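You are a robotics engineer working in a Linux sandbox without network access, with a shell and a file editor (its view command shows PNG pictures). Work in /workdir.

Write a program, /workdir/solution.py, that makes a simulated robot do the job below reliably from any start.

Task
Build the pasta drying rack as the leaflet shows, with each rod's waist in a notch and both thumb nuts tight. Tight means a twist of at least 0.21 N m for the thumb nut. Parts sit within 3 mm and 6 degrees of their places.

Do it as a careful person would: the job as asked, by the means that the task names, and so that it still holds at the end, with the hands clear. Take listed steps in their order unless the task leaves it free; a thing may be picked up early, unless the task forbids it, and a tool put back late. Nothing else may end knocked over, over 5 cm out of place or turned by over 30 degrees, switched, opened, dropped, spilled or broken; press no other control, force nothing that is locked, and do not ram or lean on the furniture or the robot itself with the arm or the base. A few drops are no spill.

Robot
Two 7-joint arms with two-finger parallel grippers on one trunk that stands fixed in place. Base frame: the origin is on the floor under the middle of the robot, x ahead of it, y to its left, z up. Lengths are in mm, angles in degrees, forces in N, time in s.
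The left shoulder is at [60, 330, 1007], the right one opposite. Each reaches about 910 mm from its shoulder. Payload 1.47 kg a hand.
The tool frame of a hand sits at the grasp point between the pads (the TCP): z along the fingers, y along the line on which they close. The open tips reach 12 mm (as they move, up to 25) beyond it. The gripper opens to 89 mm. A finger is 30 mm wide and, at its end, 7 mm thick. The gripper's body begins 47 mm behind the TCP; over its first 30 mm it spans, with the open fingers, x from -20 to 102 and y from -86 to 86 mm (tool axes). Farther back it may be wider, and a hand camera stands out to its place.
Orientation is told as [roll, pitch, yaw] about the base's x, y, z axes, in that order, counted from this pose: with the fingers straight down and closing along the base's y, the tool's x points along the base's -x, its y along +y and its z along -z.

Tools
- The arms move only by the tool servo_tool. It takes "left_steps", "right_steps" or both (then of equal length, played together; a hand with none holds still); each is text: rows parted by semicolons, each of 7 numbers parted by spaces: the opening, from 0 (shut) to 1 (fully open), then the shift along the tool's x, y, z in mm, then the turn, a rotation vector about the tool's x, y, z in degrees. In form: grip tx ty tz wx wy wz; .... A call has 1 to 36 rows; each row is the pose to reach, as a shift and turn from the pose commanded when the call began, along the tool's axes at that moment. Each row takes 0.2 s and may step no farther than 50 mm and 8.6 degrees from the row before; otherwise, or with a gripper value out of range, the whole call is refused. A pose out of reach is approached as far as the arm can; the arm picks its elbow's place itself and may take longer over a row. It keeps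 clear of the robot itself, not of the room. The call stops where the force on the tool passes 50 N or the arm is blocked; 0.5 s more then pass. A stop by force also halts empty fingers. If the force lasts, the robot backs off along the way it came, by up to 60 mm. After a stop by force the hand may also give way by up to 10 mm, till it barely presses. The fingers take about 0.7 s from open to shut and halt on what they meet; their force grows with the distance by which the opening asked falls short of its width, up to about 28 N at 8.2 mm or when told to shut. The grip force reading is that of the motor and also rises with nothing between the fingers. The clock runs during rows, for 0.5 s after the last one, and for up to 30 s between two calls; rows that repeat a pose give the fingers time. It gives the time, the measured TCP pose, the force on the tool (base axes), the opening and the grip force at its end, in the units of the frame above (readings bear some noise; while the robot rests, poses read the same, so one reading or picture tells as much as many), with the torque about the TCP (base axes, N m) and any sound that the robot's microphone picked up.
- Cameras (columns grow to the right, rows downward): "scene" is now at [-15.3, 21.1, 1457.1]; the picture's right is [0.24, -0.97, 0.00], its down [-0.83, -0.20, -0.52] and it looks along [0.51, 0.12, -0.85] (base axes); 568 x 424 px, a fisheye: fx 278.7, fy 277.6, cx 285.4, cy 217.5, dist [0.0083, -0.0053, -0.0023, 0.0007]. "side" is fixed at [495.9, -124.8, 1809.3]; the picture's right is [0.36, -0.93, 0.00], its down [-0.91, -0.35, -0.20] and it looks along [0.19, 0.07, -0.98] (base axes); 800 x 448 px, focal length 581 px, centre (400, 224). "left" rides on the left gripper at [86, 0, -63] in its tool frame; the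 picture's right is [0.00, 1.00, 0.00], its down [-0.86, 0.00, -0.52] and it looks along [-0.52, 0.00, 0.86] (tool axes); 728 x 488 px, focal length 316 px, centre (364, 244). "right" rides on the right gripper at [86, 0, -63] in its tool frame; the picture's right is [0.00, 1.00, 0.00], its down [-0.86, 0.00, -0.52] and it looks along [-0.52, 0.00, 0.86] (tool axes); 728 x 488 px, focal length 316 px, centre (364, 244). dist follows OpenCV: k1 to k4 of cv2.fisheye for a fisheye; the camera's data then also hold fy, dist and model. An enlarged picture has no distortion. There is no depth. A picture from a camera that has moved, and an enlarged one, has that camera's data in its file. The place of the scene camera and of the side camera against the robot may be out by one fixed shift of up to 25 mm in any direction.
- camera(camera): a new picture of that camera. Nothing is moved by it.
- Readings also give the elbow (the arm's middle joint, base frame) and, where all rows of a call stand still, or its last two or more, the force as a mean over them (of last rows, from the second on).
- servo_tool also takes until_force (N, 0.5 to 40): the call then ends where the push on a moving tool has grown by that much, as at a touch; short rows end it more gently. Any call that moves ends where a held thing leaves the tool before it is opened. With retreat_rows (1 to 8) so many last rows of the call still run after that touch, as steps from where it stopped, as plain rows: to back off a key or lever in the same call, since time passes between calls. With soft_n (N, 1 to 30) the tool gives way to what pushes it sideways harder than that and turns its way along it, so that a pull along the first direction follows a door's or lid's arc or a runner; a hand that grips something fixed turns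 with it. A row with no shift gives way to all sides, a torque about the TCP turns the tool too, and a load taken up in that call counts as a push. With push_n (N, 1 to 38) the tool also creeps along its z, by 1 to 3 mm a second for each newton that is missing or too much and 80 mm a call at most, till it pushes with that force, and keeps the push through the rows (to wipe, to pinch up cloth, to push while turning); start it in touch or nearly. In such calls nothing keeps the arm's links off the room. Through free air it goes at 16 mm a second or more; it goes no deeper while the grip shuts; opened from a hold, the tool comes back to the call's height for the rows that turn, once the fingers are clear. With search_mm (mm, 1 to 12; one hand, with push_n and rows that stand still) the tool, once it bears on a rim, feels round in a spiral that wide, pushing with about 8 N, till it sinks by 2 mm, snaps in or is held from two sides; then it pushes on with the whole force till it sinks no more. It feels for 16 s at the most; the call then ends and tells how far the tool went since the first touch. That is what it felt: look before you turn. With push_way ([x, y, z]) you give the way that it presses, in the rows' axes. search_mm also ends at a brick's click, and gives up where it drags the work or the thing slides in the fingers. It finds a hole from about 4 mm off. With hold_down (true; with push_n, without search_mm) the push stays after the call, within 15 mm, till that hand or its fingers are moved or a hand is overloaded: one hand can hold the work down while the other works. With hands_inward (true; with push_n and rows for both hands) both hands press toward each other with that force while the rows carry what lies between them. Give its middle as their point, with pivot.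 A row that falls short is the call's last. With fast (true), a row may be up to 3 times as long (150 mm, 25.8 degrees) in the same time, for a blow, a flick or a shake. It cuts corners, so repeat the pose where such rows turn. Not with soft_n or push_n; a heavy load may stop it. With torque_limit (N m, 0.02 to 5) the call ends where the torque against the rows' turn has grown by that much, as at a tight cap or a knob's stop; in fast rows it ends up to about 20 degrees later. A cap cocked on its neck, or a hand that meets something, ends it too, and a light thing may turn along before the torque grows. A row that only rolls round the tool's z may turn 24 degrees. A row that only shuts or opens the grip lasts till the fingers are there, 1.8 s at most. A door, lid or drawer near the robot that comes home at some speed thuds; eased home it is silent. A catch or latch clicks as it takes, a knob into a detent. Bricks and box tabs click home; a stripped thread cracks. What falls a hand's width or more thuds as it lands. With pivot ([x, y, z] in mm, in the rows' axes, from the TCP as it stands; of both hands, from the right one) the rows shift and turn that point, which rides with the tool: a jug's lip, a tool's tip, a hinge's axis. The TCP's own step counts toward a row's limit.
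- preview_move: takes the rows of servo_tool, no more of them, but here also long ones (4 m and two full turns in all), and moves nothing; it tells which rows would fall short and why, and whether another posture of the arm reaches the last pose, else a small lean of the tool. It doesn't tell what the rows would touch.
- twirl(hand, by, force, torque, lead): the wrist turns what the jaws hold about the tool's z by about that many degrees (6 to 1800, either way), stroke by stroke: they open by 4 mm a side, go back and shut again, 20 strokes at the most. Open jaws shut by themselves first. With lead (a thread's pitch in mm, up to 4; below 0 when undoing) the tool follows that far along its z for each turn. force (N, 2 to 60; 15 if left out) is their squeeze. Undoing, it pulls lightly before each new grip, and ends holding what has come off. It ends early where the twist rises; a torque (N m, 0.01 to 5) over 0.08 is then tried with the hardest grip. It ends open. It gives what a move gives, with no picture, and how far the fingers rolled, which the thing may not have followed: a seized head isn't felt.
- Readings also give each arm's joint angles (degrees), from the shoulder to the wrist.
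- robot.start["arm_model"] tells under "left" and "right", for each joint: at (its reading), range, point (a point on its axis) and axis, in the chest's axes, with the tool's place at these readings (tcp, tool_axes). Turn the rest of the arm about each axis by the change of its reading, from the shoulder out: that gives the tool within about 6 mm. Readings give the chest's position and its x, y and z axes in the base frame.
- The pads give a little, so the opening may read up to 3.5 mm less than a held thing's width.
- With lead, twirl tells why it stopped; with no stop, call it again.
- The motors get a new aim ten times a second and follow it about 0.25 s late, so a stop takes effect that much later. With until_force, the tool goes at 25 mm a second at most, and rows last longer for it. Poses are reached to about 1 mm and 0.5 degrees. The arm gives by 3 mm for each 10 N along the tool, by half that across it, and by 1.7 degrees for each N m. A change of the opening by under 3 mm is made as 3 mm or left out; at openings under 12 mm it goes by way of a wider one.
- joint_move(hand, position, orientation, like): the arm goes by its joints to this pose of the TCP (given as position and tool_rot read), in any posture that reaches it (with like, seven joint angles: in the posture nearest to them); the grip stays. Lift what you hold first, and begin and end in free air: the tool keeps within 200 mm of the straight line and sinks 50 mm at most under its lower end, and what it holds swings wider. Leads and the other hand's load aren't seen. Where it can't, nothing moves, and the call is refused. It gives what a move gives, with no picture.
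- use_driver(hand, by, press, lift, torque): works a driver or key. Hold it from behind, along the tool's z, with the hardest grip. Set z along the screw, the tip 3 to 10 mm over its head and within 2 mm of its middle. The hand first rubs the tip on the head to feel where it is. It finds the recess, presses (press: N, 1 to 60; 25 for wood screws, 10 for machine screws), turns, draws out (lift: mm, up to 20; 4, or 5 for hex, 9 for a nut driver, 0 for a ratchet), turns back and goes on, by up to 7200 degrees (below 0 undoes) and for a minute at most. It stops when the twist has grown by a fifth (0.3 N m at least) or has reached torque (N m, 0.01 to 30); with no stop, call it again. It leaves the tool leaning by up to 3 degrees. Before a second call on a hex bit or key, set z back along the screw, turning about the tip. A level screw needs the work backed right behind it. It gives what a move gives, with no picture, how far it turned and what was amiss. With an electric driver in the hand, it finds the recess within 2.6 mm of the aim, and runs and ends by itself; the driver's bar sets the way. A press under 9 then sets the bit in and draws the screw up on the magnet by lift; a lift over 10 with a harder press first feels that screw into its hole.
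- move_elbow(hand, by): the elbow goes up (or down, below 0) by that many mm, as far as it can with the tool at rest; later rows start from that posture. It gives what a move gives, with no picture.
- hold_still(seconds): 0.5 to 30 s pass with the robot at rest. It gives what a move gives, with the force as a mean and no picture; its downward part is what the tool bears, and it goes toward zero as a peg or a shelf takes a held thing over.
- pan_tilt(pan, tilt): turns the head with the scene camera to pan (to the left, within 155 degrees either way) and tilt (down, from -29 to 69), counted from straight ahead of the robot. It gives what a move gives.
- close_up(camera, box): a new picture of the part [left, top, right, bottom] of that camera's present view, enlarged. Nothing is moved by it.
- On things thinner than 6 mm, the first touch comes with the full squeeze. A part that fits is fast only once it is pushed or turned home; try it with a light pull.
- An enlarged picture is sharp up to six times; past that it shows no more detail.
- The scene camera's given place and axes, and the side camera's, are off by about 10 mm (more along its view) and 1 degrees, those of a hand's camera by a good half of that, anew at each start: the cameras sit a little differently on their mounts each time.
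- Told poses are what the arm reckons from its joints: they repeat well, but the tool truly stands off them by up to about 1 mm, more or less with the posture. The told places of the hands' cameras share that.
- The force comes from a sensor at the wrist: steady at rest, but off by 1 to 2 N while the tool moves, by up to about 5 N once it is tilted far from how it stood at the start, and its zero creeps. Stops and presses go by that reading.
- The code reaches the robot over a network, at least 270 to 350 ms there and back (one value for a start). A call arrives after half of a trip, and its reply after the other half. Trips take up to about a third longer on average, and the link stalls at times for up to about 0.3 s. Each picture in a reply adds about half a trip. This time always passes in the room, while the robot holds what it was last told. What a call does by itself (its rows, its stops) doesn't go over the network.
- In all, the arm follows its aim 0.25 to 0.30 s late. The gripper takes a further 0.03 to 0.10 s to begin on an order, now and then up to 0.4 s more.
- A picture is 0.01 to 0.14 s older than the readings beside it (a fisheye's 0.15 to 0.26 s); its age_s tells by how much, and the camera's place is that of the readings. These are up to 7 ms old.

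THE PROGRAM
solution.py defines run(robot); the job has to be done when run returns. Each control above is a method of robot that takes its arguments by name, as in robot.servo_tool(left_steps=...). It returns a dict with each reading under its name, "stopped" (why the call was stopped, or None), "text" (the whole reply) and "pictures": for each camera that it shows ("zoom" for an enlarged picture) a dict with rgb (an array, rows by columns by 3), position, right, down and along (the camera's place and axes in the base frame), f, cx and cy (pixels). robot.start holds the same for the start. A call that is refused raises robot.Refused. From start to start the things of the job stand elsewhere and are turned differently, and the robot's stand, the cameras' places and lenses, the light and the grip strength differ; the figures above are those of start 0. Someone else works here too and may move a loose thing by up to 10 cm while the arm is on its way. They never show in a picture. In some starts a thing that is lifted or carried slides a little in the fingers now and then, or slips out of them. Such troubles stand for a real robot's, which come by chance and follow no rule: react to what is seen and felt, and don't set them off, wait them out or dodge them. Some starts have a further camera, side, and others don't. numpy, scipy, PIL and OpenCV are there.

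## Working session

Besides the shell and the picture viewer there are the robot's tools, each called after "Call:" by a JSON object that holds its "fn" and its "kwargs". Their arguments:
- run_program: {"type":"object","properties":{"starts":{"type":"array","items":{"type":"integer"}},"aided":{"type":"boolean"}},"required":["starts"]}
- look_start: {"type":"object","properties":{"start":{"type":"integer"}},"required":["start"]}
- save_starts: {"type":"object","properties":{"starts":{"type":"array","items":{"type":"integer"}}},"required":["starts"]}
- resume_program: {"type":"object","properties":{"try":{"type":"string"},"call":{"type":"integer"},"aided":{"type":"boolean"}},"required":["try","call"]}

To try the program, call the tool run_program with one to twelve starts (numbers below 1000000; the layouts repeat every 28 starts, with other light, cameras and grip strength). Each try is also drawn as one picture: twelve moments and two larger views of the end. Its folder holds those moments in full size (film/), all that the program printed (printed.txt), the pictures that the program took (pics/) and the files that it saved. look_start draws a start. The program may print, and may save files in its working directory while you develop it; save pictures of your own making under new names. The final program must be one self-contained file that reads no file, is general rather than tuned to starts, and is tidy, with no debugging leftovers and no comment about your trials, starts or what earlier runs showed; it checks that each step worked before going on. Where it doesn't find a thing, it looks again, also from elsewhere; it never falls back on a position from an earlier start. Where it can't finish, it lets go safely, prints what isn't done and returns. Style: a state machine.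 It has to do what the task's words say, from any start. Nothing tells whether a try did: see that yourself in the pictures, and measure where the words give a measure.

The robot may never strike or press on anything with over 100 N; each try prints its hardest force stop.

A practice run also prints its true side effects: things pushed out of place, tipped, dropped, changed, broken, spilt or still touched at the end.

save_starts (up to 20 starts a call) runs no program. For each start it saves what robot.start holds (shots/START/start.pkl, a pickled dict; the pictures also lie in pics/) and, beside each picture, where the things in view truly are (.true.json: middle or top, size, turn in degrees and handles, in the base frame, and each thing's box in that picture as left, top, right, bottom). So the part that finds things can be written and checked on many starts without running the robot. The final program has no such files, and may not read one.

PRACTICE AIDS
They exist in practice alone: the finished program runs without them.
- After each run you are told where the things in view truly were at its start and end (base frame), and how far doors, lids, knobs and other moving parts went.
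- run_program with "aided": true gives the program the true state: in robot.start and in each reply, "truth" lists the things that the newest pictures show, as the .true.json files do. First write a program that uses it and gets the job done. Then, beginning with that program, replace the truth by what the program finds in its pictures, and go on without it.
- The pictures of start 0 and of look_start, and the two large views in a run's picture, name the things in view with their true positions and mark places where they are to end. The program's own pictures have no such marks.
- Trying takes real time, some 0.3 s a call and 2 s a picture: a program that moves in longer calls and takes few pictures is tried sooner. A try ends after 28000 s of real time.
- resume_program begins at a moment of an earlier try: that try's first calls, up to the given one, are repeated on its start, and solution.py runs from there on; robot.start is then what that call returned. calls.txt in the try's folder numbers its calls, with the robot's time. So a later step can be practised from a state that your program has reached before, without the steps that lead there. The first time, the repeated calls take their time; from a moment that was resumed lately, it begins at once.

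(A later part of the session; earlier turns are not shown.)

```bash
cd /workdir && cat > tab.py <<'E'
import json,glob,pickle
for s in range(28):
    d=pickle.load(open(f'shots/{s}/start.pkl','rb'))
    T={}
    for f in glob.glob(f'shots/{s}/pics/*.true.json'):
        for t in json.load(open(f))['things']:
            T[(t['name'],tuple(t['centre']))]=t
    print('---',s,d['left_position'],d['right_position'],d['chest position'],d['head pan, tilt'],list(d['pictures']))
    rods=[t for k,t in T.items() if k[0]=='drying rod']
    for k,t in sorted(T.items()):
        if k[0]!='drying rod': print('  ',t['name'],t['centre'],t['size'],t['yaw'],t['tilt'],t['foot_top_z'])
    print('   rods',len(rods),rods[0]['centre'],rods[0]['size'],rods[0]['yaw'])
E
python3 tab.py
```

```text
--- 0 [460.5, 266.7, 1042.1] [428.4, -175.4, 1077.0] [-0.2, 0.1, 1007.0] [13.7, 58.6] ['scene', 'right', 'left', 'side']
   clamp rail [705.0, -304.0, 766.0] [266.0, 26.0, 12.0] 0.0 0 [760.0, 772.0]
   notched beam [705.0, -246.0, 770.0] [266.0, 30.0, 20.0] 0.0 0 [760.0, 780.0]
   pasta rack base [762.0, -49.0, 754.0] [280.0, 150.0, 28.0] -91.0 0 [740.0, 768.0]
   rack rod board [690.0, 261.0, 754.0] [260.0, 310.0, 28.0] -82.0 0 [740.0, 768.0]
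   square post [707.0, -408.0, 771.0] [22.0, 22.0, 245.0] -90.0 90 [760.0, 782.0]
   square post [707.0, -358.0, 771.0] [22.0, 22.0, 245.0] -90.0 90 [760.0, 782.0]
   thumb nut [696.0, -493.0, 753.0] [28.0, 28.0, 16.0] -1.0 90 [735.0, 771.0]
   thumb nut [776.0, -511.0, 748.0] [28.0, 28.0, 16.0] 28.0 0 [740.0, 756.0]
   rods 8 [675.0, 369.0, 768.0] [12.0, 240.0, 12.0] -82.0
--- 1 [410.0, 214.9, 1065.0] [424.5, -184.8, 1053.6] [0.1, 0.2, 1007.1] [11.5, 25.3] ['scene', 'right', 'left', 'side']
   clamp rail [696.0, -350.0, 766.0] [266.0, 26.0, 12.0] -2.0 0 [760.0, 772.0]
   notched beam [698.0, -292.0, 770.0] [266.0, 30.0, 20.0] -2.0 0 [760.0, 780.0]
   pasta rack base [740.0, -95.0, 754.0] [280.0, 150.0, 28.0] -85.0 0 [740.0, 768.0]
   rack rod board [718.0, 214.0, 754.0] [260.0, 310.0, 28.0] -93.0 0 [740.0, 768.0]
   square post [694.0, -454.0, 771.0] [22.0, 22.0, 245.0] -92.0 90 [760.0, 782.0]
   square post [696.0, -404.0, 771.0] [22.0, 22.0, 245.0] -92.0 90 [760.0, 782.0]
   thumb nut [579.0, -513.0, 760.0] [28.0, 28.0, 16.0] 12.0 0 [752.0, 768.0]
   thumb nut [739.0, -573.0, 748.0] [28.0, 28.0, 16.0] 13.0 0 [740.0, 756.0]
   rods 8 [724.0, 322.0, 768.0] [12.0, 240.0, 12.0] -93.0
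--- 2 [443.5, 132.3, 1025.7] [312.4, -640.4, 1022.3] [0.0, 0.1, 1007.0] [-6.3, 54.0] ['scene', 'right', 'left', 'side']
   clamp rail [711.0, -478.0, 766.0] [266.0, 26.0, 12.0] -2.0 0 [760.0, 772.0]
   notched beam [713.0, -420.0, 770.0] [266.0, 30.0, 20.0] -2.0 0 [760.0, 780.0]
   pasta rack base [733.0, -201.0, 754.0] [280.0, 150.0, 28.0] -91.0 0 [740.0, 768.0]
   rack rod board [695.0, 91.0, 754.0] [260.0, 310.0, 28.0] -91.0 0 [740.0, 768.0]
   square post [709.0, -582.0, 771.0] [22.0, 22.0, 245.0] -92.0 90 [760.0, 782.0]
   square post [711.0, -532.0, 771.0] [22.0, 22.0, 245.0] -92.0 90 [760.0, 782.0]
   thumb nut [569.0, -629.0, 760.0] [28.0, 28.0, 16.0] 59.0 0 [752.0, 768.0]
   thumb nut [663.0, -640.0, 760.0] [28.0, 28.0, 16.0] -3.0 0 [752.0, 768.0]
   rods 8 [698.0, 200.0, 768.0] [12.0, 240.0, 12.0] -91.0
--- 3 [450.9, 667.2, 1047.1] [436.3, -154.8, 998.0] [0.0, 0.0, 1006.9] [-9.0, 43.2] ['scene', 'right', 'left', 'side']
   clamp rail [699.0, -398.0, 766.0] [266.0, 26.0, 12.0] -1.0 0 [760.0, 772.0]
   notched beam [700.0, -340.0, 770.0] [266.0, 30.0, 20.0] -1.0 0 [760.0, 780.0]
   pasta rack base [754.0, -142.0, 754.0] [280.0, 150.0, 28.0] -86.0 0 [740.0, 768.0]
   square post [700.0, -502.0, 771.0] [22.0, 22.0, 245.0] -91.0 90 [760.0, 782.0]
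   square post [701.0, -452.0, 771.0] [22.0, 22.0, 245.0] -91.0 90 [760.0, 782.0]
   thumb nut [682.0, -614.0, 748.0] [28.0, 28.0, 16.0] -9.0 0 [740.0, 756.0]
   thumb nut [747.0, -636.0, 748.0] [28.0, 28.0, 16.0] -44.0 0 [740.0, 756.0]
   rods 8 [732.0, 277.0, 768.0] [12.0, 240.0, 12.0] -98.0
--- 4 [457.8, 659.1, 1026.1] [575.9, -259.3, 998.8] [0.2, 0.1, 1006.9] [-21.2, 39.6] ['scene', 'right', 'left', 'side']
   clamp rail [727.0, -428.0, 766.0] [266.0, 26.0, 12.0] 2.0 0 [760.0, 772.0]
   notched beam [725.0, -370.0, 770.0] [266.0, 30.0, 20.0] 2.0 0 [760.0, 780.0]
   pasta rack base [768.0, -174.0, 754.0] [280.0, 150.0, 28.0] -94.0 0 [740.0, 768.0]
   rack frame board [728.0, -474.0, 750.0] [260.0, 310.0, 20.0] -88.0 0 [740.0, 760.0]
   square post [731.0, -482.0, 771.0] [22.0, 22.0, 245.0] -88.0 90 [760.0, 782.0]
   square post [733.0, -532.0, 771.0] [22.0, 22.0, 245.0] -88.0 90 [760.0, 782.0]
   thumb nut [575.0, -250.0, 748.0] [28.0, 28.0, 16.0] 145.0 0 [740.0, 756.0]
   thumb nut [627.0, -583.0, 760.0] [28.0, 28.0, 16.0] -109.0 0 [752.0, 768.0]
   rods 8 [707.0, 276.0, 768.0] [12.0, 240.0, 12.0] -84.0
--- 5 [454.8, 663.0, 997.7] [338.6, -617.3, 1056.7] [0.0, 0.1, 1006.9] [-8.8, 56.5] ['scene', 'right', 'left', 'side']
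   clamp rail [717.0, -404.0, 766.0] [266.0, 26.0, 12.0] -5.0 0 [760.0, 772.0]
   notched beam [722.0, -347.0, 770.0] [266.0, 30.0, 20.0] -5.0 0 [760.0, 780.0]
   pasta rack base [745.0, -147.0, 754.0] [280.0, 150.0, 28.0] -89.0 0 [740.0, 768.0]
   square post [711.0, -508.0, 771.0] [22.0, 22.0, 245.0] -95.0 90 [760.0, 782.0]
   square post [715.0, -458.0, 771.0] [22.0, 22.0, 245.0] -95.0 90 [760.0, 782.0]
   thumb nut [716.0, -650.0, 748.0] [28.0, 28.0, 16.0] -144.0 0 [740.0, 756.0]
   thumb nut [780.0, -573.0, 760.0] [28.0, 28.0, 16.0] 55.0 0 [752.0, 768.0]
   rods 8 [707.0, 263.0, 768.0] [12.0, 240.0, 12.0] -86.0
--- 6 [382.6, 566.6, 1072.1] [530.6, -302.7, 1028.4] [-0.3, -0.0, 1007.2] [-26.0, 47.0] ['scene', 'right', 'left', 'side']
   clamp rail [705.0, -454.0, 766.0] [266.0, 26.0, 12.0] 0.0 0 [760.0, 772.0]
   notched beam [705.0, -396.0, 770.0] [266.0, 30.0, 20.0] 0.0 0 [760.0, 780.0]
   pasta rack base [735.0, -200.0, 754.0] [280.0, 150.0, 28.0] -90.0 0 [740.0, 768.0]
   rack frame board [705.0, -500.0, 750.0] [260.0, 310.0, 20.0] -90.0 0 [740.0, 760.0]
   square post [707.0, -558.0, 771.0] [22.0, 22.0, 245.0] -90.0 90 [760.0, 782.0]
   square post [707.0, -508.0, 771.0] [22.0, 22.0, 245.0] -90.0 90 [760.0, 782.0]
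   thumb nut [607.0, -657.0, 748.0] [28.0, 28.0, 16.0] -128.0 0 [740.0, 756.0]
   thumb nut [828.0, -615.0, 760.0] [28.0, 28.0, 16.0] -112.0 0 [752.0, 768.0]
   rods 8 [725.0, 221.0, 768.0] [12.0, 240.0, 12.0] -102.0
--- 7 [441.9, 136.5, 1033.4] [415.0, -205.4, 1064.4] [0.0, -0.1, 1007.0] [0.9, 24.3] ['scene', 'right', 'left', 'side']
   clamp rail [701.0, -446.0, 766.0] [266.0, 26.0, 12.0] -2.0 0 [760.0, 772.0]
   notched beam [703.0, -388.0, 770.0] [266.0, 30.0, 20.0] -2.0 0 [760.0, 780.0]
   pasta rack base [764.0, -195.0, 754.0] [280.0, 150.0, 28.0] -90.0 0 [740.0, 768.0]
   rack rod board [687.0, 114.0, 754.0] [260.0, 310.0, 28.0] -91.0 0 [740.0, 768.0]
   square post [701.0, -550.0, 771.0] [22.0, 22.0, 245.0] -92.0 90 [760.0, 782.0]
   square post [702.0, -500.0, 771.0] [22.0, 22.0, 245.0] -92.0 90 [760.0, 782.0]
   thumb nut [554.0, -599.0, 760.0] [28.0, 28.0, 16.0] 43.0 0 [752.0, 768.0]
   thumb nut [746.0, -655.0, 748.0] [28.0, 28.0, 16.0] 71.0 0 [740.0, 756.0]
   rods 8 [689.0, 223.0, 768.0] [12.0, 240.0, 12.0] -91.0
--- 8 [451.1, 100.9, 1014.8] [393.8, -244.0, 1095.3] [-0.2, -0.0, 1006.9] [1.4, 57.3] ['scene', 'right', 'left', 'side']
   clamp rail [728.0, -511.0, 766.0] [266.0, 26.0, 12.0] -2.0 0 [760.0, 772.0]
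   notched beam [730.0, -453.0, 770.0] [266.0, 30.0, 20.0] -2.0 0 [760.0, 780.0]
   pasta rack base [734.0, -250.0, 754.0] [280.0, 150.0, 28.0] -86.0 0 [740.0, 768.0]
   rack rod board [685.0, 89.0, 754.0] [260.0, 310.0, 28.0] -84.0 0 [740.0, 768.0]
   square post [726.0, -615.0, 771.0] [22.0, 22.0, 245.0] -92.0 90 [760.0, 782.0]
   square post [728.0, -565.0, 771.0] [22.0, 22.0, 245.0] -92.0 90 [760.0, 782.0]
   thumb nut [591.0, -693.0, 750.0] [28.0, 28.0, 16.0] -109.0 24 [736.0, 765.0]
   thumb nut [750.0, -701.0, 750.0] [28.0, 28.0, 16.0] 122.0 22 [736.0, 765.0]
   rods 8 [673.0, 197.0, 768.0] [12.0, 240.0, 12.0] -84.0
--- 9 [329.2, 627.0, 1096.0] [371.1, -124.7, 1072.7] [0.1, -0.1, 1006.9] [-22.3, 29.0] ['scene', 'right', 'left', 'side']
   clamp rail [705.0, -304.0, 766.0] [266.0, 26.0, 12.0] 0.0 0 [760.0, 772.0]
   notched beam [705.0, -246.0, 770.0] [266.0, 30.0, 20.0] 0.0 0 [760.0, 780.0]
   pasta rack base [746.0, -55.0, 754.0] [280.0, 150.0, 28.0] -94.0 0 [740.0, 768.0]
   square post [707.0, -408.0, 771.0] [22.0, 22.0, 245.0] -90.0 90 [760.0, 782.0]
   square post [707.0, -358.0, 771.0] [22.0, 22.0, 245.0] -90.0 90 [760.0, 782.0]
   thumb nut [595.0, -522.0, 748.0] [28.0, 28.0, 16.0] 147.0 0 [740.0, 756.0]
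   thumb nut [708.0, -473.0, 760.0] [28.0, 28.0, 16.0] 3.0 0 [752.0, 768.0]
   rods 8 [726.0, 364.0, 768.0] [12.0, 240.0, 12.0] -97.0
--- 10 [348.6, 608.0, 1008.3] [415.0, -205.2, 1045.5] [0.1, 0.0, 1007.0] [2.1, 47.4] ['scene', 'right', 'left', 'side']
   clamp rail [691.0, -372.0, 766.0] [266.0, 26.0, 12.0] 12.0 0 [760.0, 772.0]
   notched beam [678.0, -315.0, 770.0] [266.0, 30.0, 20.0] 12.0 0 [760.0, 780.0]
   pasta rack base [751.0, -97.0, 754.0] [280.0, 150.0, 28.0] -88.0 0 [740.0, 768.0]
   square post [705.0, -424.0, 771.0] [22.0, 22.0, 245.0] -78.0 90 [760.0, 782.0]
   square post [715.0, -473.0, 771.0] [22.0, 22.0, 245.0] -78.0 90 [760.0, 782.0]
   thumb nut [538.0, -468.0, 753.0] [28.0, 28.0, 16.0] -85.0 90 [735.0, 771.0]
   thumb nut [831.0, -532.0, 751.0] [28.0, 28.0, 16.0] -111.0 25 [735.0, 766.0]
   rods 8 [697.0, 319.0, 768.0] [12.0, 240.0, 12.0] -94.0
--- 11 [436.4, 152.7, 1018.8] [395.6, -240.0, 1091.0] [0.1, -0.1, 1006.9] [-3.4, 57.0] ['scene', 'right', 'left', 'side']
   clamp rail [683.0, -447.0, 766.0] [266.0, 26.0, 12.0] -2.0 0 [760.0, 772.0]
   notched beam [684.0, -389.0, 770.0] [266.0, 30.0, 20.0] -2.0 0 [760.0, 780.0]
   pasta rack base [740.0, -200.0, 754.0] [280.0, 150.0, 28.0] -90.0 0 [740.0, 768.0]
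   rack rod board [692.0, 99.0, 754.0] [260.0, 310.0, 28.0] -91.0 0 [740.0, 768.0]
   square post [682.0, -551.0, 771.0] [22.0, 22.0, 245.0] -92.0 90 [760.0, 782.0]
   square post [684.0, -501.0, 771.0] [22.0, 22.0, 245.0] -92.0 90 [760.0, 782.0]
   thumb nut [590.0, -631.0, 750.0] [28.0, 28.0, 16.0] -71.0 26 [735.0, 766.0]
   thumb nut [742.0, -695.0, 748.0] [28.0, 28.0, 16.0] -59.0 0 [740.0, 756.0]
   rods 8 [694.0, 207.0, 768.0] [12.0, 240.0, 12.0] -91.0
--- 12 [419.4, 195.6, 1056.3] [344.3, -612.1, 1034.9] [-0.0, -0.0, 1007.0] [11.4, 62.1] ['scene', 'right', 'left', 'side']
   clamp rail [699.0, -397.0, 766.0] [266.0, 26.0, 12.0] 1.0 0 [760.0, 772.0]
   notched beam [698.0, -339.0, 770.0] [266.0, 30.0, 20.0] 1.0 0 [760.0, 780.0]
   pasta rack base [747.0, -149.0, 754.0] [280.0, 150.0, 28.0] -91.0 0 [740.0, 768.0]
   rack rod board [690.0, 184.0, 754.0] [260.0, 310.0, 28.0] -93.0 0 [740.0, 768.0]
   square post [702.0, -501.0, 771.0] [22.0, 22.0, 245.0] -89.0 90 [760.0, 782.0]
   square post [702.0, -451.0, 771.0] [22.0, 22.0, 245.0] -89.0 90 [760.0, 782.0]
   thumb nut [712.0, -625.0, 748.0] [28.0, 28.0, 16.0] -36.0 0 [740.0, 756.0]
   thumb nut [797.0, -565.0, 760.0] [28.0, 28.0, 16.0] 161.0 0 [752.0, 768.0]
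   rods 8 [696.0, 292.0, 768.0] [12.0, 240.0, 12.0] -93.0
--- 13 [471.2, 133.4, 1060.2] [399.8, -232.5, 1071.0] [-0.2, -0.1, 1007.0] [-20.3, 57.7] ['scene', 'right', 'left', 'side']
   clamp rail [698.0, -451.0, 766.0] [266.0, 26.0, 12.0] -2.0 0 [760.0, 772.0]
   notched beam [701.0, -393.0, 770.0] [266.0, 30.0, 20.0] -2.0 0 [760.0, 780.0]
   pasta rack base [734.0, -193.0, 754.0] [280.0, 150.0, 28.0] -93.0 0 [740.0, 768.0]
   rack rod board [688.0, 118.0, 754.0] [260.0, 310.0, 28.0] -97.0 0 [740.0, 768.0]
   square post [696.0, -555.0, 771.0] [22.0, 22.0, 245.0] -92.0 90 [760.0, 782.0]
   square post [698.0, -505.0, 771.0] [22.0, 22.0, 245.0] -92.0 90 [760.0, 782.0]
   thumb nut [692.0, -600.0, 760.0] [28.0, 28.0, 16.0] -23.0 0 [752.0, 768.0]
   thumb nut [696.0, -681.0, 748.0] [28.0, 28.0, 16.0] 165.0 0 [740.0, 756.0]
   rods 8 [701.0, 226.0, 768.0] [12.0, 240.0, 12.0] -97.0
--- 14 [379.0, 572.5, 1091.4] [477.3, -308.8, 986.1] [-0.0, 0.1, 1007.0] [-9.3, 43.3] ['scene', 'right', 'left', 'side']
   clamp rail [683.0, -455.0, 766.0] [266.0, 26.0, 12.0] 0.0 0 [760.0, 772.0]
   notched beam [684.0, -397.0, 770.0] [266.0, 30.0, 20.0] 0.0 0 [760.0, 780.0]
   pasta rack base [746.0, -201.0, 754.0] [280.0, 150.0, 28.0] -86.0 0 [740.0, 768.0]
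   rack frame board [683.0, -501.0, 750.0] [260.0, 310.0, 20.0] -90.0 0 [740.0, 760.0]
   square post [686.0, -559.0, 771.0] [22.0, 22.0, 245.0] -90.0 90 [760.0, 782.0]
   square post [686.0, -509.0, 771.0] [22.0, 22.0, 245.0] -90.0 90 [760.0, 782.0]
   thumb nut [554.0, -624.0, 760.0] [28.0, 28.0, 16.0] 16.0 0 [752.0, 768.0]
   thumb nut [633.0, -677.0, 748.0] [28.0, 28.0, 16.0] -131.0 0 [740.0, 756.0]
   rods 8 [710.0, 248.0, 768.0] [12.0, 240.0, 12.0] -90.0
--- 15 [445.9, 123.7, 1027.3] [435.7, -156.5, 1012.1] [0.1, -0.1, 1007.0] [-4.0, 61.4] ['scene', 'right', 'left', 'side']
   clamp rail [715.0, -397.0, 766.0] [266.0, 26.0, 12.0] 1.0 0 [760.0, 772.0]
   notched beam [714.0, -339.0, 770.0] [266.0, 30.0, 20.0] 1.0 0 [760.0, 780.0]
   pasta rack base [749.0, -138.0, 754.0] [280.0, 150.0, 28.0] -92.0 0 [740.0, 768.0]
   rack rod board [686.0, 171.0, 754.0] [260.0, 310.0, 28.0] -91.0 0 [740.0, 768.0]
   square post [719.0, -501.0, 771.0] [22.0, 22.0, 245.0] -89.0 90 [760.0, 782.0]
   square post [719.0, -451.0, 771.0] [22.0, 22.0, 245.0] -89.0 90 [760.0, 782.0]
   thumb nut [722.0, -616.0, 748.0] [28.0, 28.0, 16.0] -45.0 0 [740.0, 756.0]
   thumb nut [775.0, -612.0, 748.0] [28.0, 28.0, 16.0] 155.0 0 [740.0, 756.0]
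   rods 8 [687.0, 279.0, 768.0] [12.0, 240.0, 12.0] -91.0
--- 16 [457.0, 661.0, 1021.7] [400.1, -233.3, 1038.1] [0.1, 0.3, 1006.9] [2.8, 28.3] ['scene', 'right', 'left', 'side']
   clamp rail [695.0, -444.0, 766.0] [266.0, 26.0, 12.0] 3.0 0 [760.0, 772.0]
   notched beam [692.0, -386.0, 770.0] [266.0, 30.0, 20.0] 3.0 0 [760.0, 780.0]
   pasta rack base [731.0, -156.0, 754.0] [280.0, 150.0, 28.0] -103.0 0 [740.0, 768.0]
   square post [700.0, -498.0, 771.0] [22.0, 22.0, 245.0] -87.0 90 [760.0, 782.0]
   square post [703.0, -548.0, 771.0] [22.0, 22.0, 245.0] -87.0 90 [760.0, 782.0]
   thumb nut [652.0, -633.0, 751.0] [28.0, 28.0, 16.0] 56.0 27 [735.0, 766.0]
   thumb nut [778.0, -633.0, 748.0] [28.0, 28.0, 16.0] -69.0 0 [740.0, 756.0]
   rods 8 [723.0, 279.0, 768.0] [12.0, 240.0, 12.0] -91.0
--- 17 [445.6, 125.2, 1060.6] [412.7, -209.9, 1080.6] [-0.1, -0.1, 1007.0] [0.0, 44.4] ['scene', 'right', 'left', 'side']
   clamp rail [726.0, -399.0, 766.0] [266.0, 26.0, 12.0] 0.0 0 [760.0, 772.0]
   notched beam [726.0, -341.0, 770.0] [266.0, 30.0, 20.0] 0.0 0 [760.0, 780.0]
   pasta rack base [761.0, -151.0, 754.0] [280.0, 150.0, 28.0] -87.0 0 [740.0, 768.0]
   rack rod board [708.0, 184.0, 754.0] [260.0, 310.0, 28.0] -82.0 0 [740.0, 768.0]
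   square post [728.0, -503.0, 771.0] [22.0, 22.0, 245.0] -90.0 90 [760.0, 782.0]
   square post [728.0, -453.0, 771.0] [22.0, 22.0, 245.0] -90.0 90 [760.0, 782.0]
   thumb nut [598.0, -632.0, 748.0] [28.0, 28.0, 16.0] 145.0 0 [740.0, 756.0]
   thumb nut [761.0, -634.0, 748.0] [28.0, 28.0, 16.0] 1.0 0 [740.0, 756.0]
   rods 8 [693.0, 292.0, 768.0] [12.0, 240.0, 12.0] -82.0
--- 18 [392.8, 244.5, 1070.2] [380.5, -570.2, 1089.2] [-0.2, -0.1, 1006.9] [-5.2, 45.0] ['scene', 'right', 'left', 'side']
   clamp rail [705.0, -304.0, 766.0] [266.0, 26.0, 12.0] 0.0 0 [760.0, 772.0]
   notched beam [705.0, -246.0, 770.0] [266.0, 30.0, 20.0] 0.0 0 [760.0, 780.0]
   pasta rack base [740.0, -50.0, 754.0] [280.0, 150.0, 28.0] -90.0 0 [740.0, 768.0]
   square post [707.0, -408.0, 771.0] [22.0, 22.0, 245.0] -90.0 90 [760.0, 782.0]
   square post [707.0, -358.0, 771.0] [22.0, 22.0, 245.0] -90.0 90 [760.0, 782.0]
   thumb nut [565.0, -514.0, 748.0] [28.0, 28.0, 16.0] -82.0 0 [740.0, 756.0]
   thumb nut [629.0, -494.0, 751.0] [28.0, 28.0, 16.0] 132.0 42 [733.0, 769.0]
   rods 8 [728.0, 393.0, 768.0] [12.0, 240.0, 12.0] -98.0
--- 19 [471.2, 252.1, 1004.7] [427.3, -178.3, 1015.9] [0.1, 0.0, 1007.1] [-12.5, 64.1] ['scene', 'right', 'left', 'side']
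   clamp rail [698.0, -315.0, 766.0] [266.0, 26.0, 12.0] -4.0 0 [760.0, 772.0]
   notched beam [701.0, -257.0, 770.0] [266.0, 30.0, 20.0] -4.0 0 [760.0, 780.0]
   pasta rack base [734.0, -50.0, 754.0] [280.0, 150.0, 28.0] -84.0 0 [740.0, 768.0]
   rack rod board [707.0, 267.0, 754.0] [260.0, 310.0, 28.0] -88.0 0 [740.0, 768.0]
   square post [693.0, -419.0, 771.0] [22.0, 22.0, 245.0] -94.0 90 [760.0, 782.0]
   square post [697.0, -369.0, 771.0] [22.0, 22.0, 245.0] -94.0 90 [760.0, 782.0]
   thumb nut [559.0, -162.0, 748.0] [28.0, 28.0, 16.0] -18.0 0 [740.0, 756.0]
   thumb nut [751.0, -546.0, 748.0] [28.0, 28.0, 16.0] -67.0 0 [740.0, 756.0]
   rods 8 [703.0, 375.0, 768.0] [12.0, 240.0, 12.0] -88.0
--- 20 [426.9, 178.8, 1057.5] [436.9, -226.2, 998.2] [-0.0, 0.0, 1007.0] [-25.0, 43.5] ['scene', 'right', 'left', 'side']
   clamp rail [703.0, -402.0, 766.0] [266.0, 26.0, 12.0] -1.0 0 [760.0, 772.0]
   notched beam [704.0, -344.0, 770.0] [266.0, 30.0, 20.0] -1.0 0 [760.0, 780.0]
   pasta rack base [752.0, -152.0, 754.0] [280.0, 150.0, 28.0] -90.0 0 [740.0, 768.0]
   rack rod board [701.0, 149.0, 754.0] [260.0, 310.0, 28.0] -92.0 0 [740.0, 768.0]
   square post [704.0, -506.0, 771.0] [22.0, 22.0, 245.0] -91.0 90 [760.0, 782.0]
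   square post [705.0, -456.0, 771.0] [22.0, 22.0, 245.0] -91.0 90 [760.0, 782.0]
   thumb nut [550.0, -473.0, 760.0] [28.0, 28.0, 16.0] -177.0 0 [752.0, 768.0]
   thumb nut [725.0, -598.0, 748.0] [28.0, 28.0, 16.0] -157.0 0 [740.0, 756.0]
   rods 8 [704.0, 257.0, 768.0] [12.0, 240.0, 12.0] -92.0
--- 21 [449.2, 246.4, 1066.7] [373.9, -115.7, 1089.0] [-0.1, -0.0, 1007.0] [-10.2, 45.9] ['scene', 'right', 'left', 'side']
   clamp rail [705.0, -354.0, 766.0] [266.0, 26.0, 12.0] 0.0 0 [760.0, 772.0]
   notched beam [705.0, -296.0, 770.0] [266.0, 30.0, 20.0] 0.0 0 [760.0, 780.0]
   pasta rack base [766.0, -92.0, 754.0] [280.0, 150.0, 28.0] -94.0 0 [740.0, 768.0]
   rack rod board [724.0, 226.0, 754.0] [260.0, 310.0, 28.0] -91.0 0 [740.0, 768.0]
   square post [707.0, -458.0, 771.0] [22.0, 22.0, 245.0] -90.0 90 [760.0, 782.0]
   square post [707.0, -408.0, 771.0] [22.0, 22.0, 245.0] -90.0 90 [760.0, 782.0]
   thumb nut [596.0, -573.0, 748.0] [28.0, 28.0, 16.0] 119.0 0 [740.0, 756.0]
   thumb nut [672.0, -556.0, 748.0] [28.0, 28.0, 16.0] 118.0 0 [740.0, 756.0]
   rods 8 [727.0, 334.0, 768.0] [12.0, 240.0, 12.0] -91.0
--- 22 [590.9, 292.8, 1011.9] [419.2, -197.5, 1087.6] [-0.0, 0.0, 1007.1] [-27.7, 58.9] ['scene', 'right', 'left', 'side']
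   clamp rail [711.0, -351.0, 766.0] [266.0, 26.0, 12.0] 0.0 0 [760.0, 772.0]
   notched beam [710.0, -293.0, 770.0] [266.0, 30.0, 20.0] 0.0 0 [760.0, 780.0]
   pasta rack base [755.0, -101.0, 754.0] [280.0, 150.0, 28.0] -90.0 0 [740.0, 768.0]
   rack rod board [712.0, 223.0, 754.0] [260.0, 310.0, 28.0] -86.0 0 [740.0, 768.0]
   square post [713.0, -455.0, 771.0] [22.0, 22.0, 245.0] -90.0 90 [760.0, 782.0]
   square post [713.0, -405.0, 771.0] [22.0, 22.0, 245.0] -90.0 90 [760.0, 782.0]
   thumb nut [605.0, -498.0, 760.0] [28.0, 28.0, 16.0] -24.0 0 [752.0, 768.0]
   thumb nut [725.0, -564.0, 748.0] [28.0, 28.0, 16.0] -78.0 0 [740.0, 756.0]
   rods 8 [705.0, 332.0, 768.0] [12.0, 240.0, 12.0] -86.0
--- 23 [474.0, 638.4, 992.9] [351.2, -173.7, 1095.0] [0.1, 0.0, 1007.0] [8.2, 52.7] ['scene', 'right', 'left', 'side']
   clamp rail [705.0, -472.0, 766.0] [266.0, 26.0, 12.0] 2.0 0 [760.0, 772.0]
   notched beam [702.0, -414.0, 770.0] [266.0, 30.0, 20.0] 2.0 0 [760.0, 780.0]
   pasta rack base [747.0, -205.0, 754.0] [280.0, 150.0, 28.0] -87.0 0 [740.0, 768.0]
   square post [709.0, -525.0, 771.0] [22.0, 22.0, 245.0] -88.0 90 [760.0, 782.0]
   square post [711.0, -575.0, 771.0] [22.0, 22.0, 245.0] -88.0 90 [760.0, 782.0]
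   thumb nut [569.0, -282.0, 748.0] [28.0, 28.0, 16.0] 142.0 0 [740.0, 756.0]
   thumb nut [816.0, -639.0, 760.0] [28.0, 28.0, 16.0] -47.0 0 [752.0, 768.0]
   rods 8 [702.0, 239.0, 768.0] [12.0, 240.0, 12.0] -84.0
--- 24 [425.3, 183.4, 1070.3] [448.8, -112.9, 1050.6] [0.0, -0.1, 1006.8] [-20.4, 25.8] ['scene', 'right', 'left', 'side']
   clamp rail [705.0, -304.0, 766.0] [266.0, 26.0, 12.0] 0.0 0 [760.0, 772.0]
   notched beam [705.0, -246.0, 770.0] [266.0, 30.0, 20.0] 0.0 0 [760.0, 780.0]
   pasta rack base [778.0, -52.0, 754.0] [280.0, 150.0, 28.0] -94.0 0 [740.0, 768.0]
   rack rod board [698.0, 277.0, 754.0] [260.0, 310.0, 28.0] -99.0 0 [740.0, 768.0]
   square post [707.0, -408.0, 771.0] [22.0, 22.0, 245.0] -90.0 90 [760.0, 782.0]
   square post [707.0, -358.0, 771.0] [22.0, 22.0, 245.0] -90.0 90 [760.0, 782.0]
   thumb nut [620.0, -517.0, 748.0] [28.0, 28.0, 16.0] 125.0 0 [740.0, 756.0]
   thumb nut [769.0, -513.0, 748.0] [28.0, 28.0, 16.0] -104.0 0 [740.0, 756.0]
   rods 8 [714.0, 384.0, 768.0] [12.0, 240.0, 12.0] -99.0
--- 25 [447.9, 670.4, 1049.5] [467.1, -162.1, 1004.4] [-0.1, -0.1, 1007.1] [-21.0, 55.6] ['scene', 'right', 'left', 'side']
   clamp rail [703.0, -397.0, 766.0] [266.0, 26.0, 12.0] -1.0 0 [760.0, 772.0]
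   notched beam [704.0, -339.0, 770.0] [266.0, 30.0, 20.0] -1.0 0 [760.0, 780.0]
   pasta rack base [732.0, -149.0, 754.0] [280.0, 150.0, 28.0] -87.0 0 [740.0, 768.0]
   rack frame board [703.0, -443.0, 750.0] [260.0, 310.0, 20.0] -91.0 0 [740.0, 760.0]
   square post [705.0, -501.0, 771.0] [22.0, 22.0, 245.0] -91.0 90 [760.0, 782.0]
   square post [705.0, -451.0, 771.0] [22.0, 22.0, 245.0] -91.0 90 [760.0, 782.0]
   thumb nut [548.0, -527.0, 760.0] [28.0, 28.0, 16.0] 83.0 0 [752.0, 768.0]
   thumb nut [561.0, -590.0, 748.0] [28.0, 28.0, 16.0] 157.0 0 [740.0, 756.0]
   rods 8 [711.0, 292.0, 768.0] [12.0, 240.0, 12.0] -96.0
--- 26 [491.0, 613.8, 997.4] [303.3, -648.1, 1000.2] [-0.2, 0.1, 1007.1] [-11.3, 54.6] ['scene', 'right', 'left', 'side']
   clamp rail [727.0, -518.0, 766.0] [266.0, 26.0, 12.0] -3.0 0 [760.0, 772.0]
   notched beam [730.0, -460.0, 770.0] [266.0, 30.0, 20.0] -3.0 0 [760.0, 780.0]
   pasta rack base [745.0, -243.0, 754.0] [280.0, 150.0, 28.0] -91.0 0 [740.0, 768.0]
   square post [725.0, -622.0, 771.0] [22.0, 22.0, 245.0] -93.0 90 [760.0, 782.0]
   square post [727.0, -572.0, 771.0] [22.0, 22.0, 245.0] -93.0 90 [760.0, 782.0]
   thumb nut [570.0, -700.0, 748.0] [28.0, 28.0, 16.0] 161.0 0 [740.0, 756.0]
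   thumb nut [790.0, -734.0, 748.0] [28.0, 28.0, 16.0] 124.0 180 [740.0, 756.0]
   rods 8 [687.0, 196.0, 768.0] [12.0, 240.0, 12.0] -88.0
--- 27 [432.8, 246.1, 1034.0] [373.4, -579.0, 1094.2] [-0.0, -0.1, 1007.0] [-23.6, 68.8] ['scene', 'right', 'left', 'side']
   clamp rail [714.0, -304.0, 766.0] [266.0, 26.0, 12.0] 1.0 0 [760.0, 772.0]
   notched beam [714.0, -246.0, 770.0] [266.0, 30.0, 20.0] 1.0 0 [760.0, 780.0]
   pasta rack base [774.0, -60.0, 754.0] [280.0, 150.0, 28.0] -89.0 0 [740.0, 768.0]
   rack rod board [681.0, 253.0, 754.0] [260.0, 310.0, 28.0] -87.0 0 [740.0, 768.0]
   square post [717.0, -358.0, 771.0] [22.0, 22.0, 245.0] -89.0 90 [760.0, 782.0]
   square post [718.0, -408.0, 771.0] [22.0, 22.0, 245.0] -89.0 90 [760.0, 782.0]
   thumb nut [732.0, -519.0, 748.0] [28.0, 28.0, 16.0] 127.0 0 [740.0, 756.0]
   thumb nut [835.0, -498.0, 748.0] [28.0, 28.0, 16.0] 26.0 0 [740.0, 756.0]
   rods 8 [675.0, 362.0, 768.0] [12.0, 240.0, 12.0] -87.0
```

```bash
cd /workdir && mkdir -p v && python3 -c "
import pickle,cv2,numpy as np
for k,rng in enumerate([range(0,6),range(6,12),range(12,18),range(18,24),range(24,28)]):
    ims=[]
    for s in rng:
        d=pickle.load(open(f'shots/{s}/start.pkl','rb'))
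        im=d['pictures']['side']['rgb'][:,:,::-1].copy()
        cv2.putText(im,str(s),(10,30),0,1,(0,255,255),2)
        ims.append(im)
    while len(ims)<6: ims.append(ims[0]*0)
    print([i.shape for i in ims])
    ims=[cv2.resize(i,(800,448)) for i in ims]
    cv2.imwrite(f'v/side{k}.png',np.vstack([np.hstack(ims[i:i+2]) for i in (0,2,4)]))
"
```

```text
[(448, 800, 3), (448, 800, 3), (448, 800, 3), (448, 800, 3), (448, 800, 3), (448, 800, 3)]
[(448, 800, 3), (448, 800, 3), (448, 800, 3), (448, 800, 3), (448, 800, 3), (448, 800, 3)]
[(448, 800, 3), (448, 800, 3), (448, 800, 3), (448, 800, 3), (448, 800, 3), (448, 800, 3)]
[(448, 800, 3), (448, 800, 3), (448, 800, 3), (448, 800, 3), (448, 800, 3), (448, 800, 3)]
[(448, 800, 3), (448, 800, 3), (448, 800, 3), (448, 800, 3), (448, 800, 3), (448, 800, 3)]
```

View /workdir/v/side0.png

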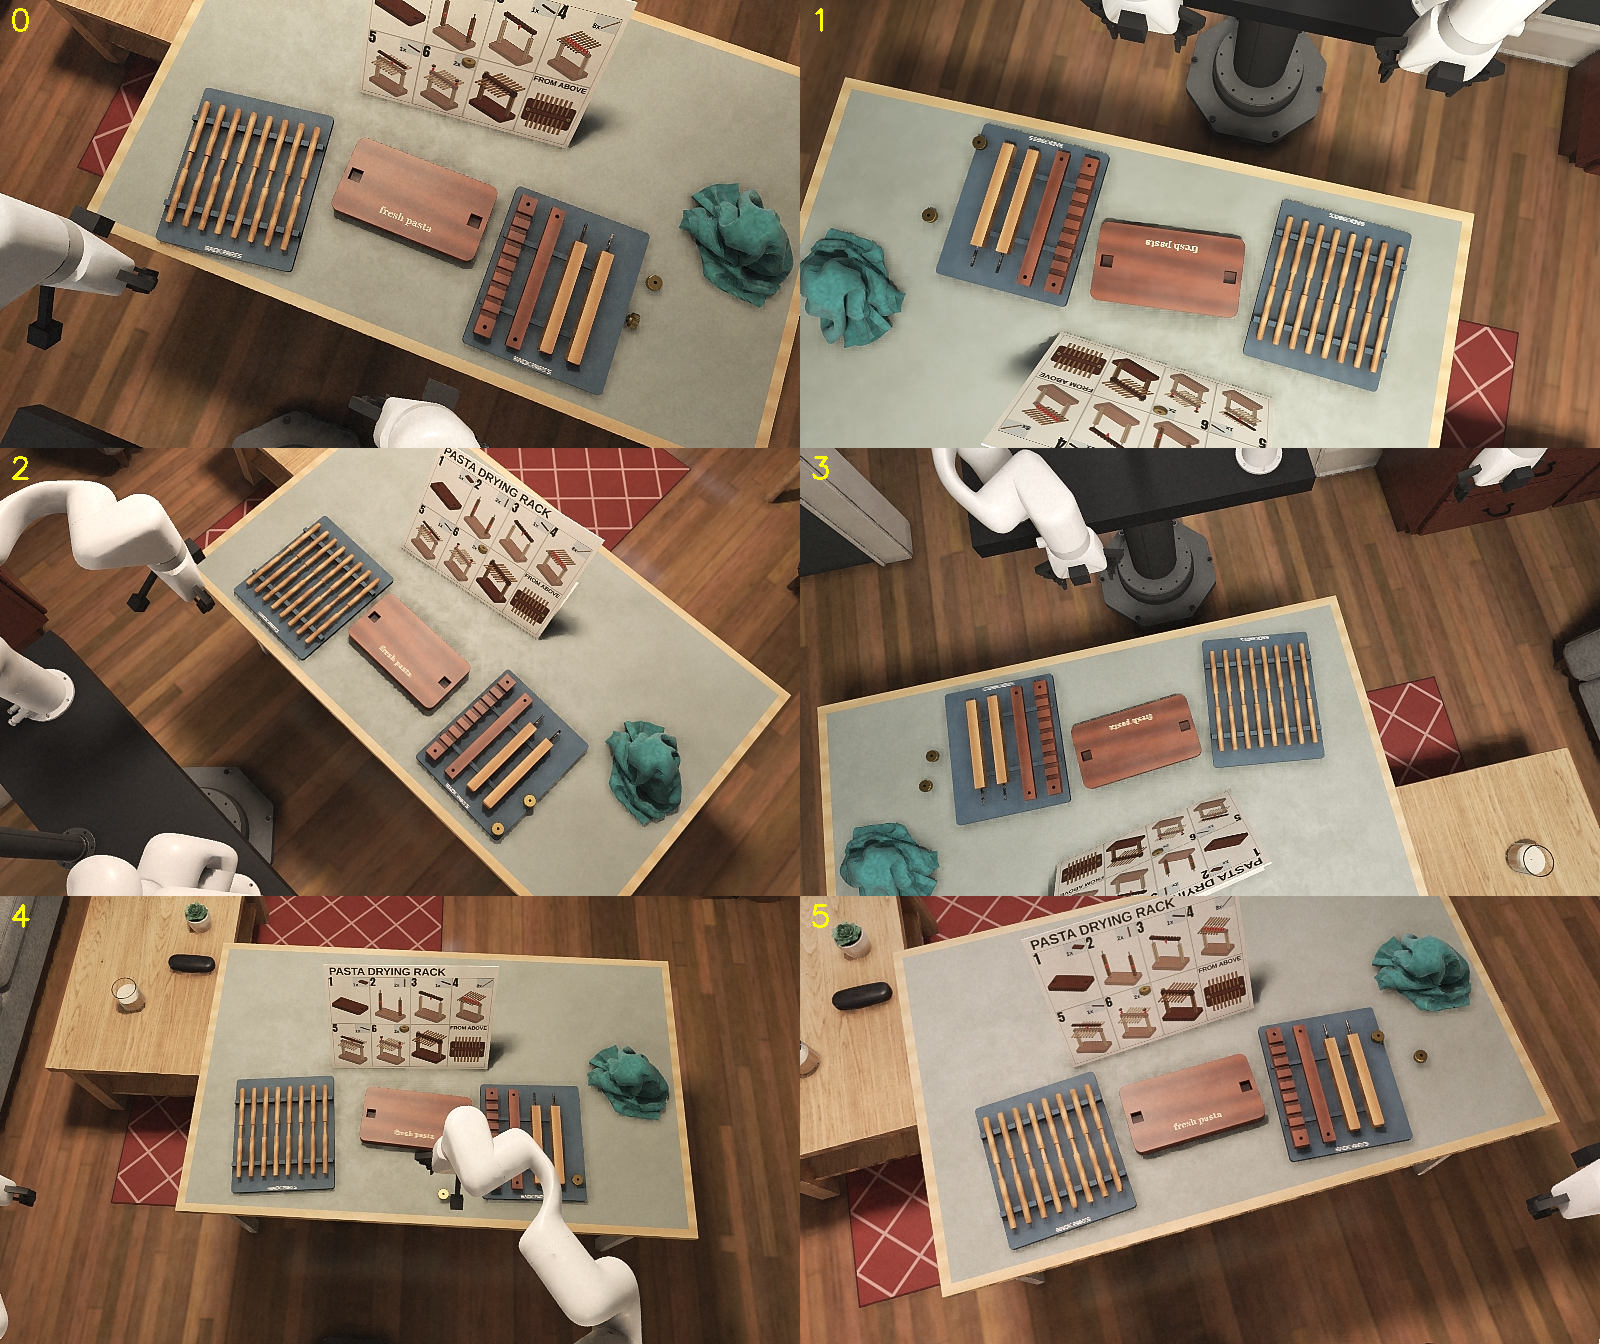

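View /workdir/v/side1.png

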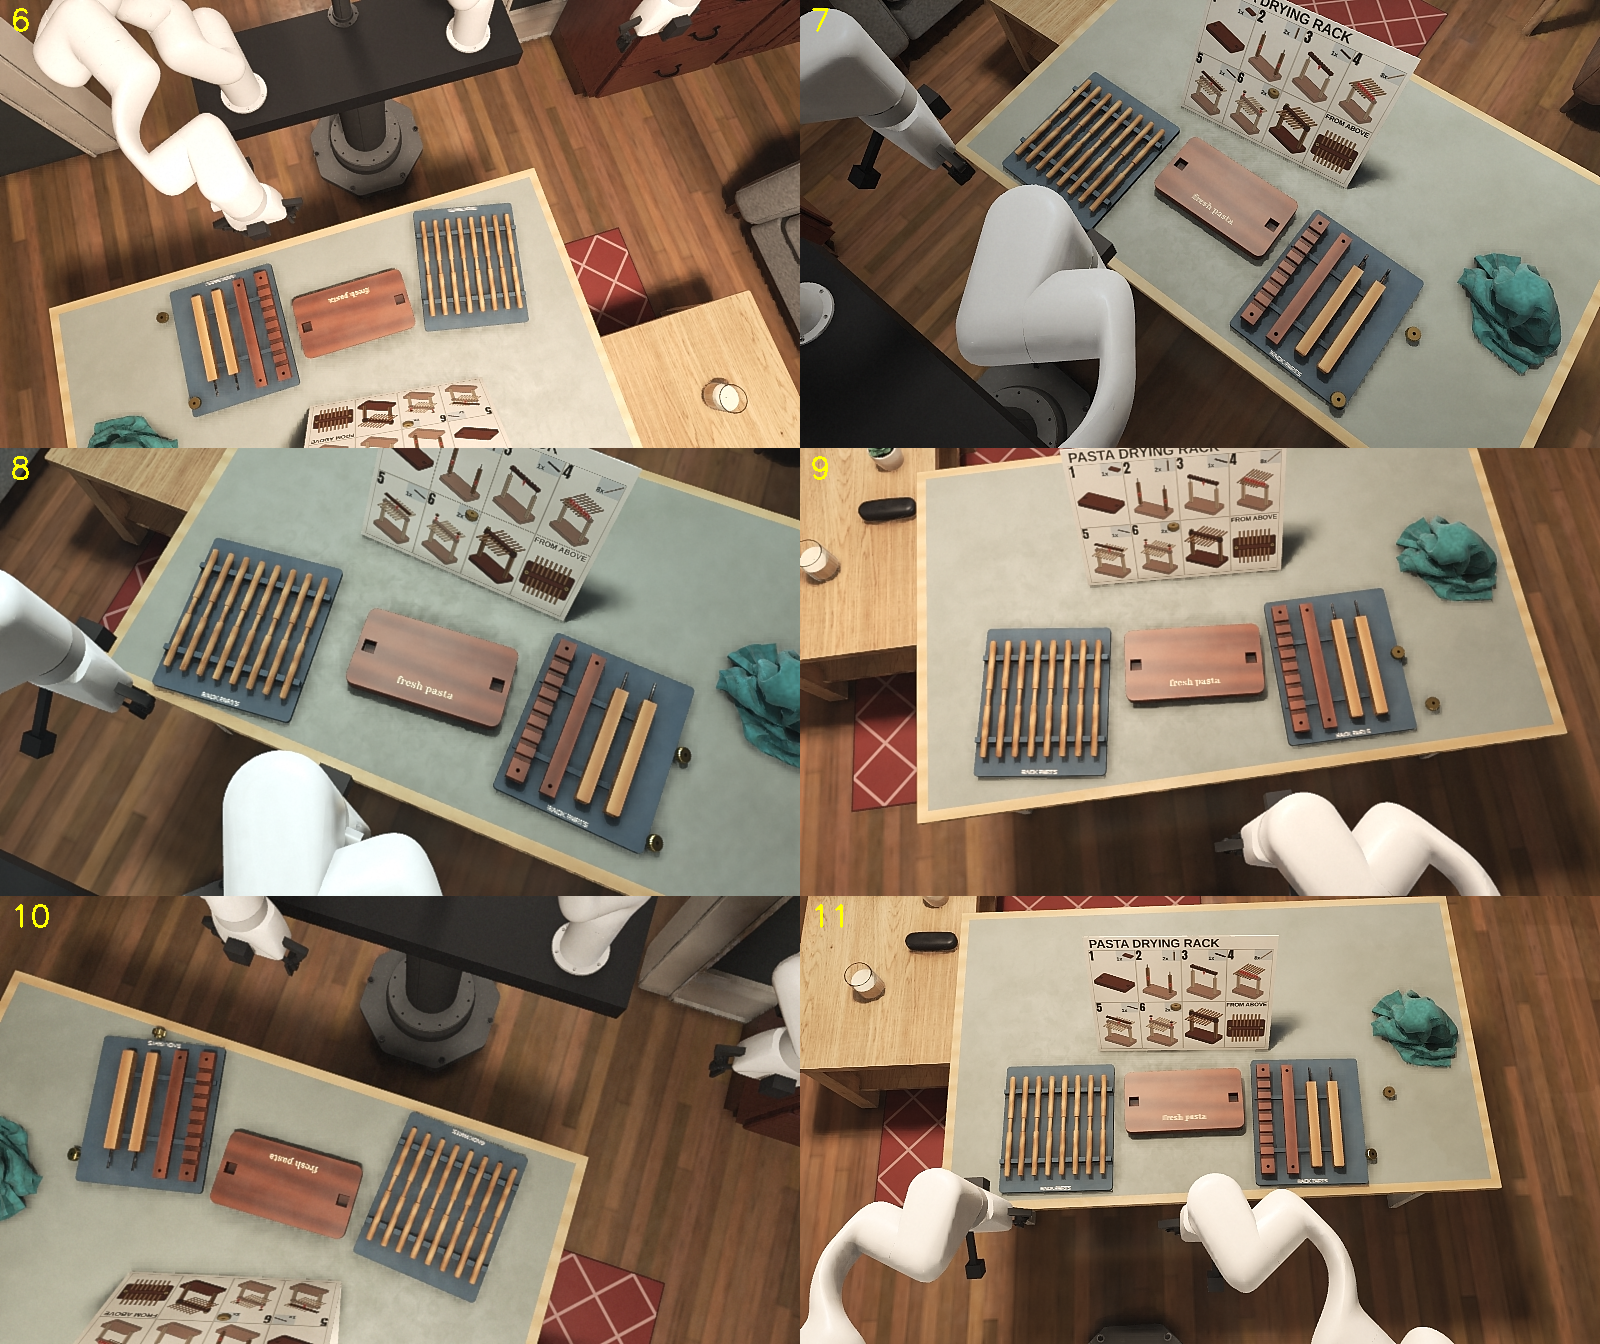

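```bash
cd /workdir && cat > solution.py <<'E'
import numpy as np, cv2
def sv(n,p): cv2.imwrite(n+'.png',p['rgb'][:,:,::-1])
def run(robot):
    r=robot.pan_tilt(pan=-5,tilt=30)
    print(r['text'])
    r=robot.camera(camera='scene'); sv('scene',r['pictures']['scene'])
    print(r['text'])
    r=robot.close_up(camera='side',box=[320,60,500,180]); sv('leaf',r['pictures']['zoom'])
    print(r['text'], {k:v for k,v in r['pictures']['zoom'].items() if k!='rgb'}, r['pictures']['zoom']['rgb'].shape)
    r=robot.close_up(camera='scene',box=[220,130,350,230]); sv('leaf2',r['pictures']['zoom'])
    print(r['text'], {k:v for k,v in r['pictures']['zoom'].items() if k!='rgb'}, r['pictures']['zoom']['rgb'].shape)
    print([m for m in dir(robot) if not m.startswith('_')])
    r=robot.servo_tool(right_steps='1 -30 0 0 0 0 0;1 -60 0 0 0 0 0')
    print(r['text']); print(r.keys(), r['pictures'].keys())
E
```

```text
(no output)
```

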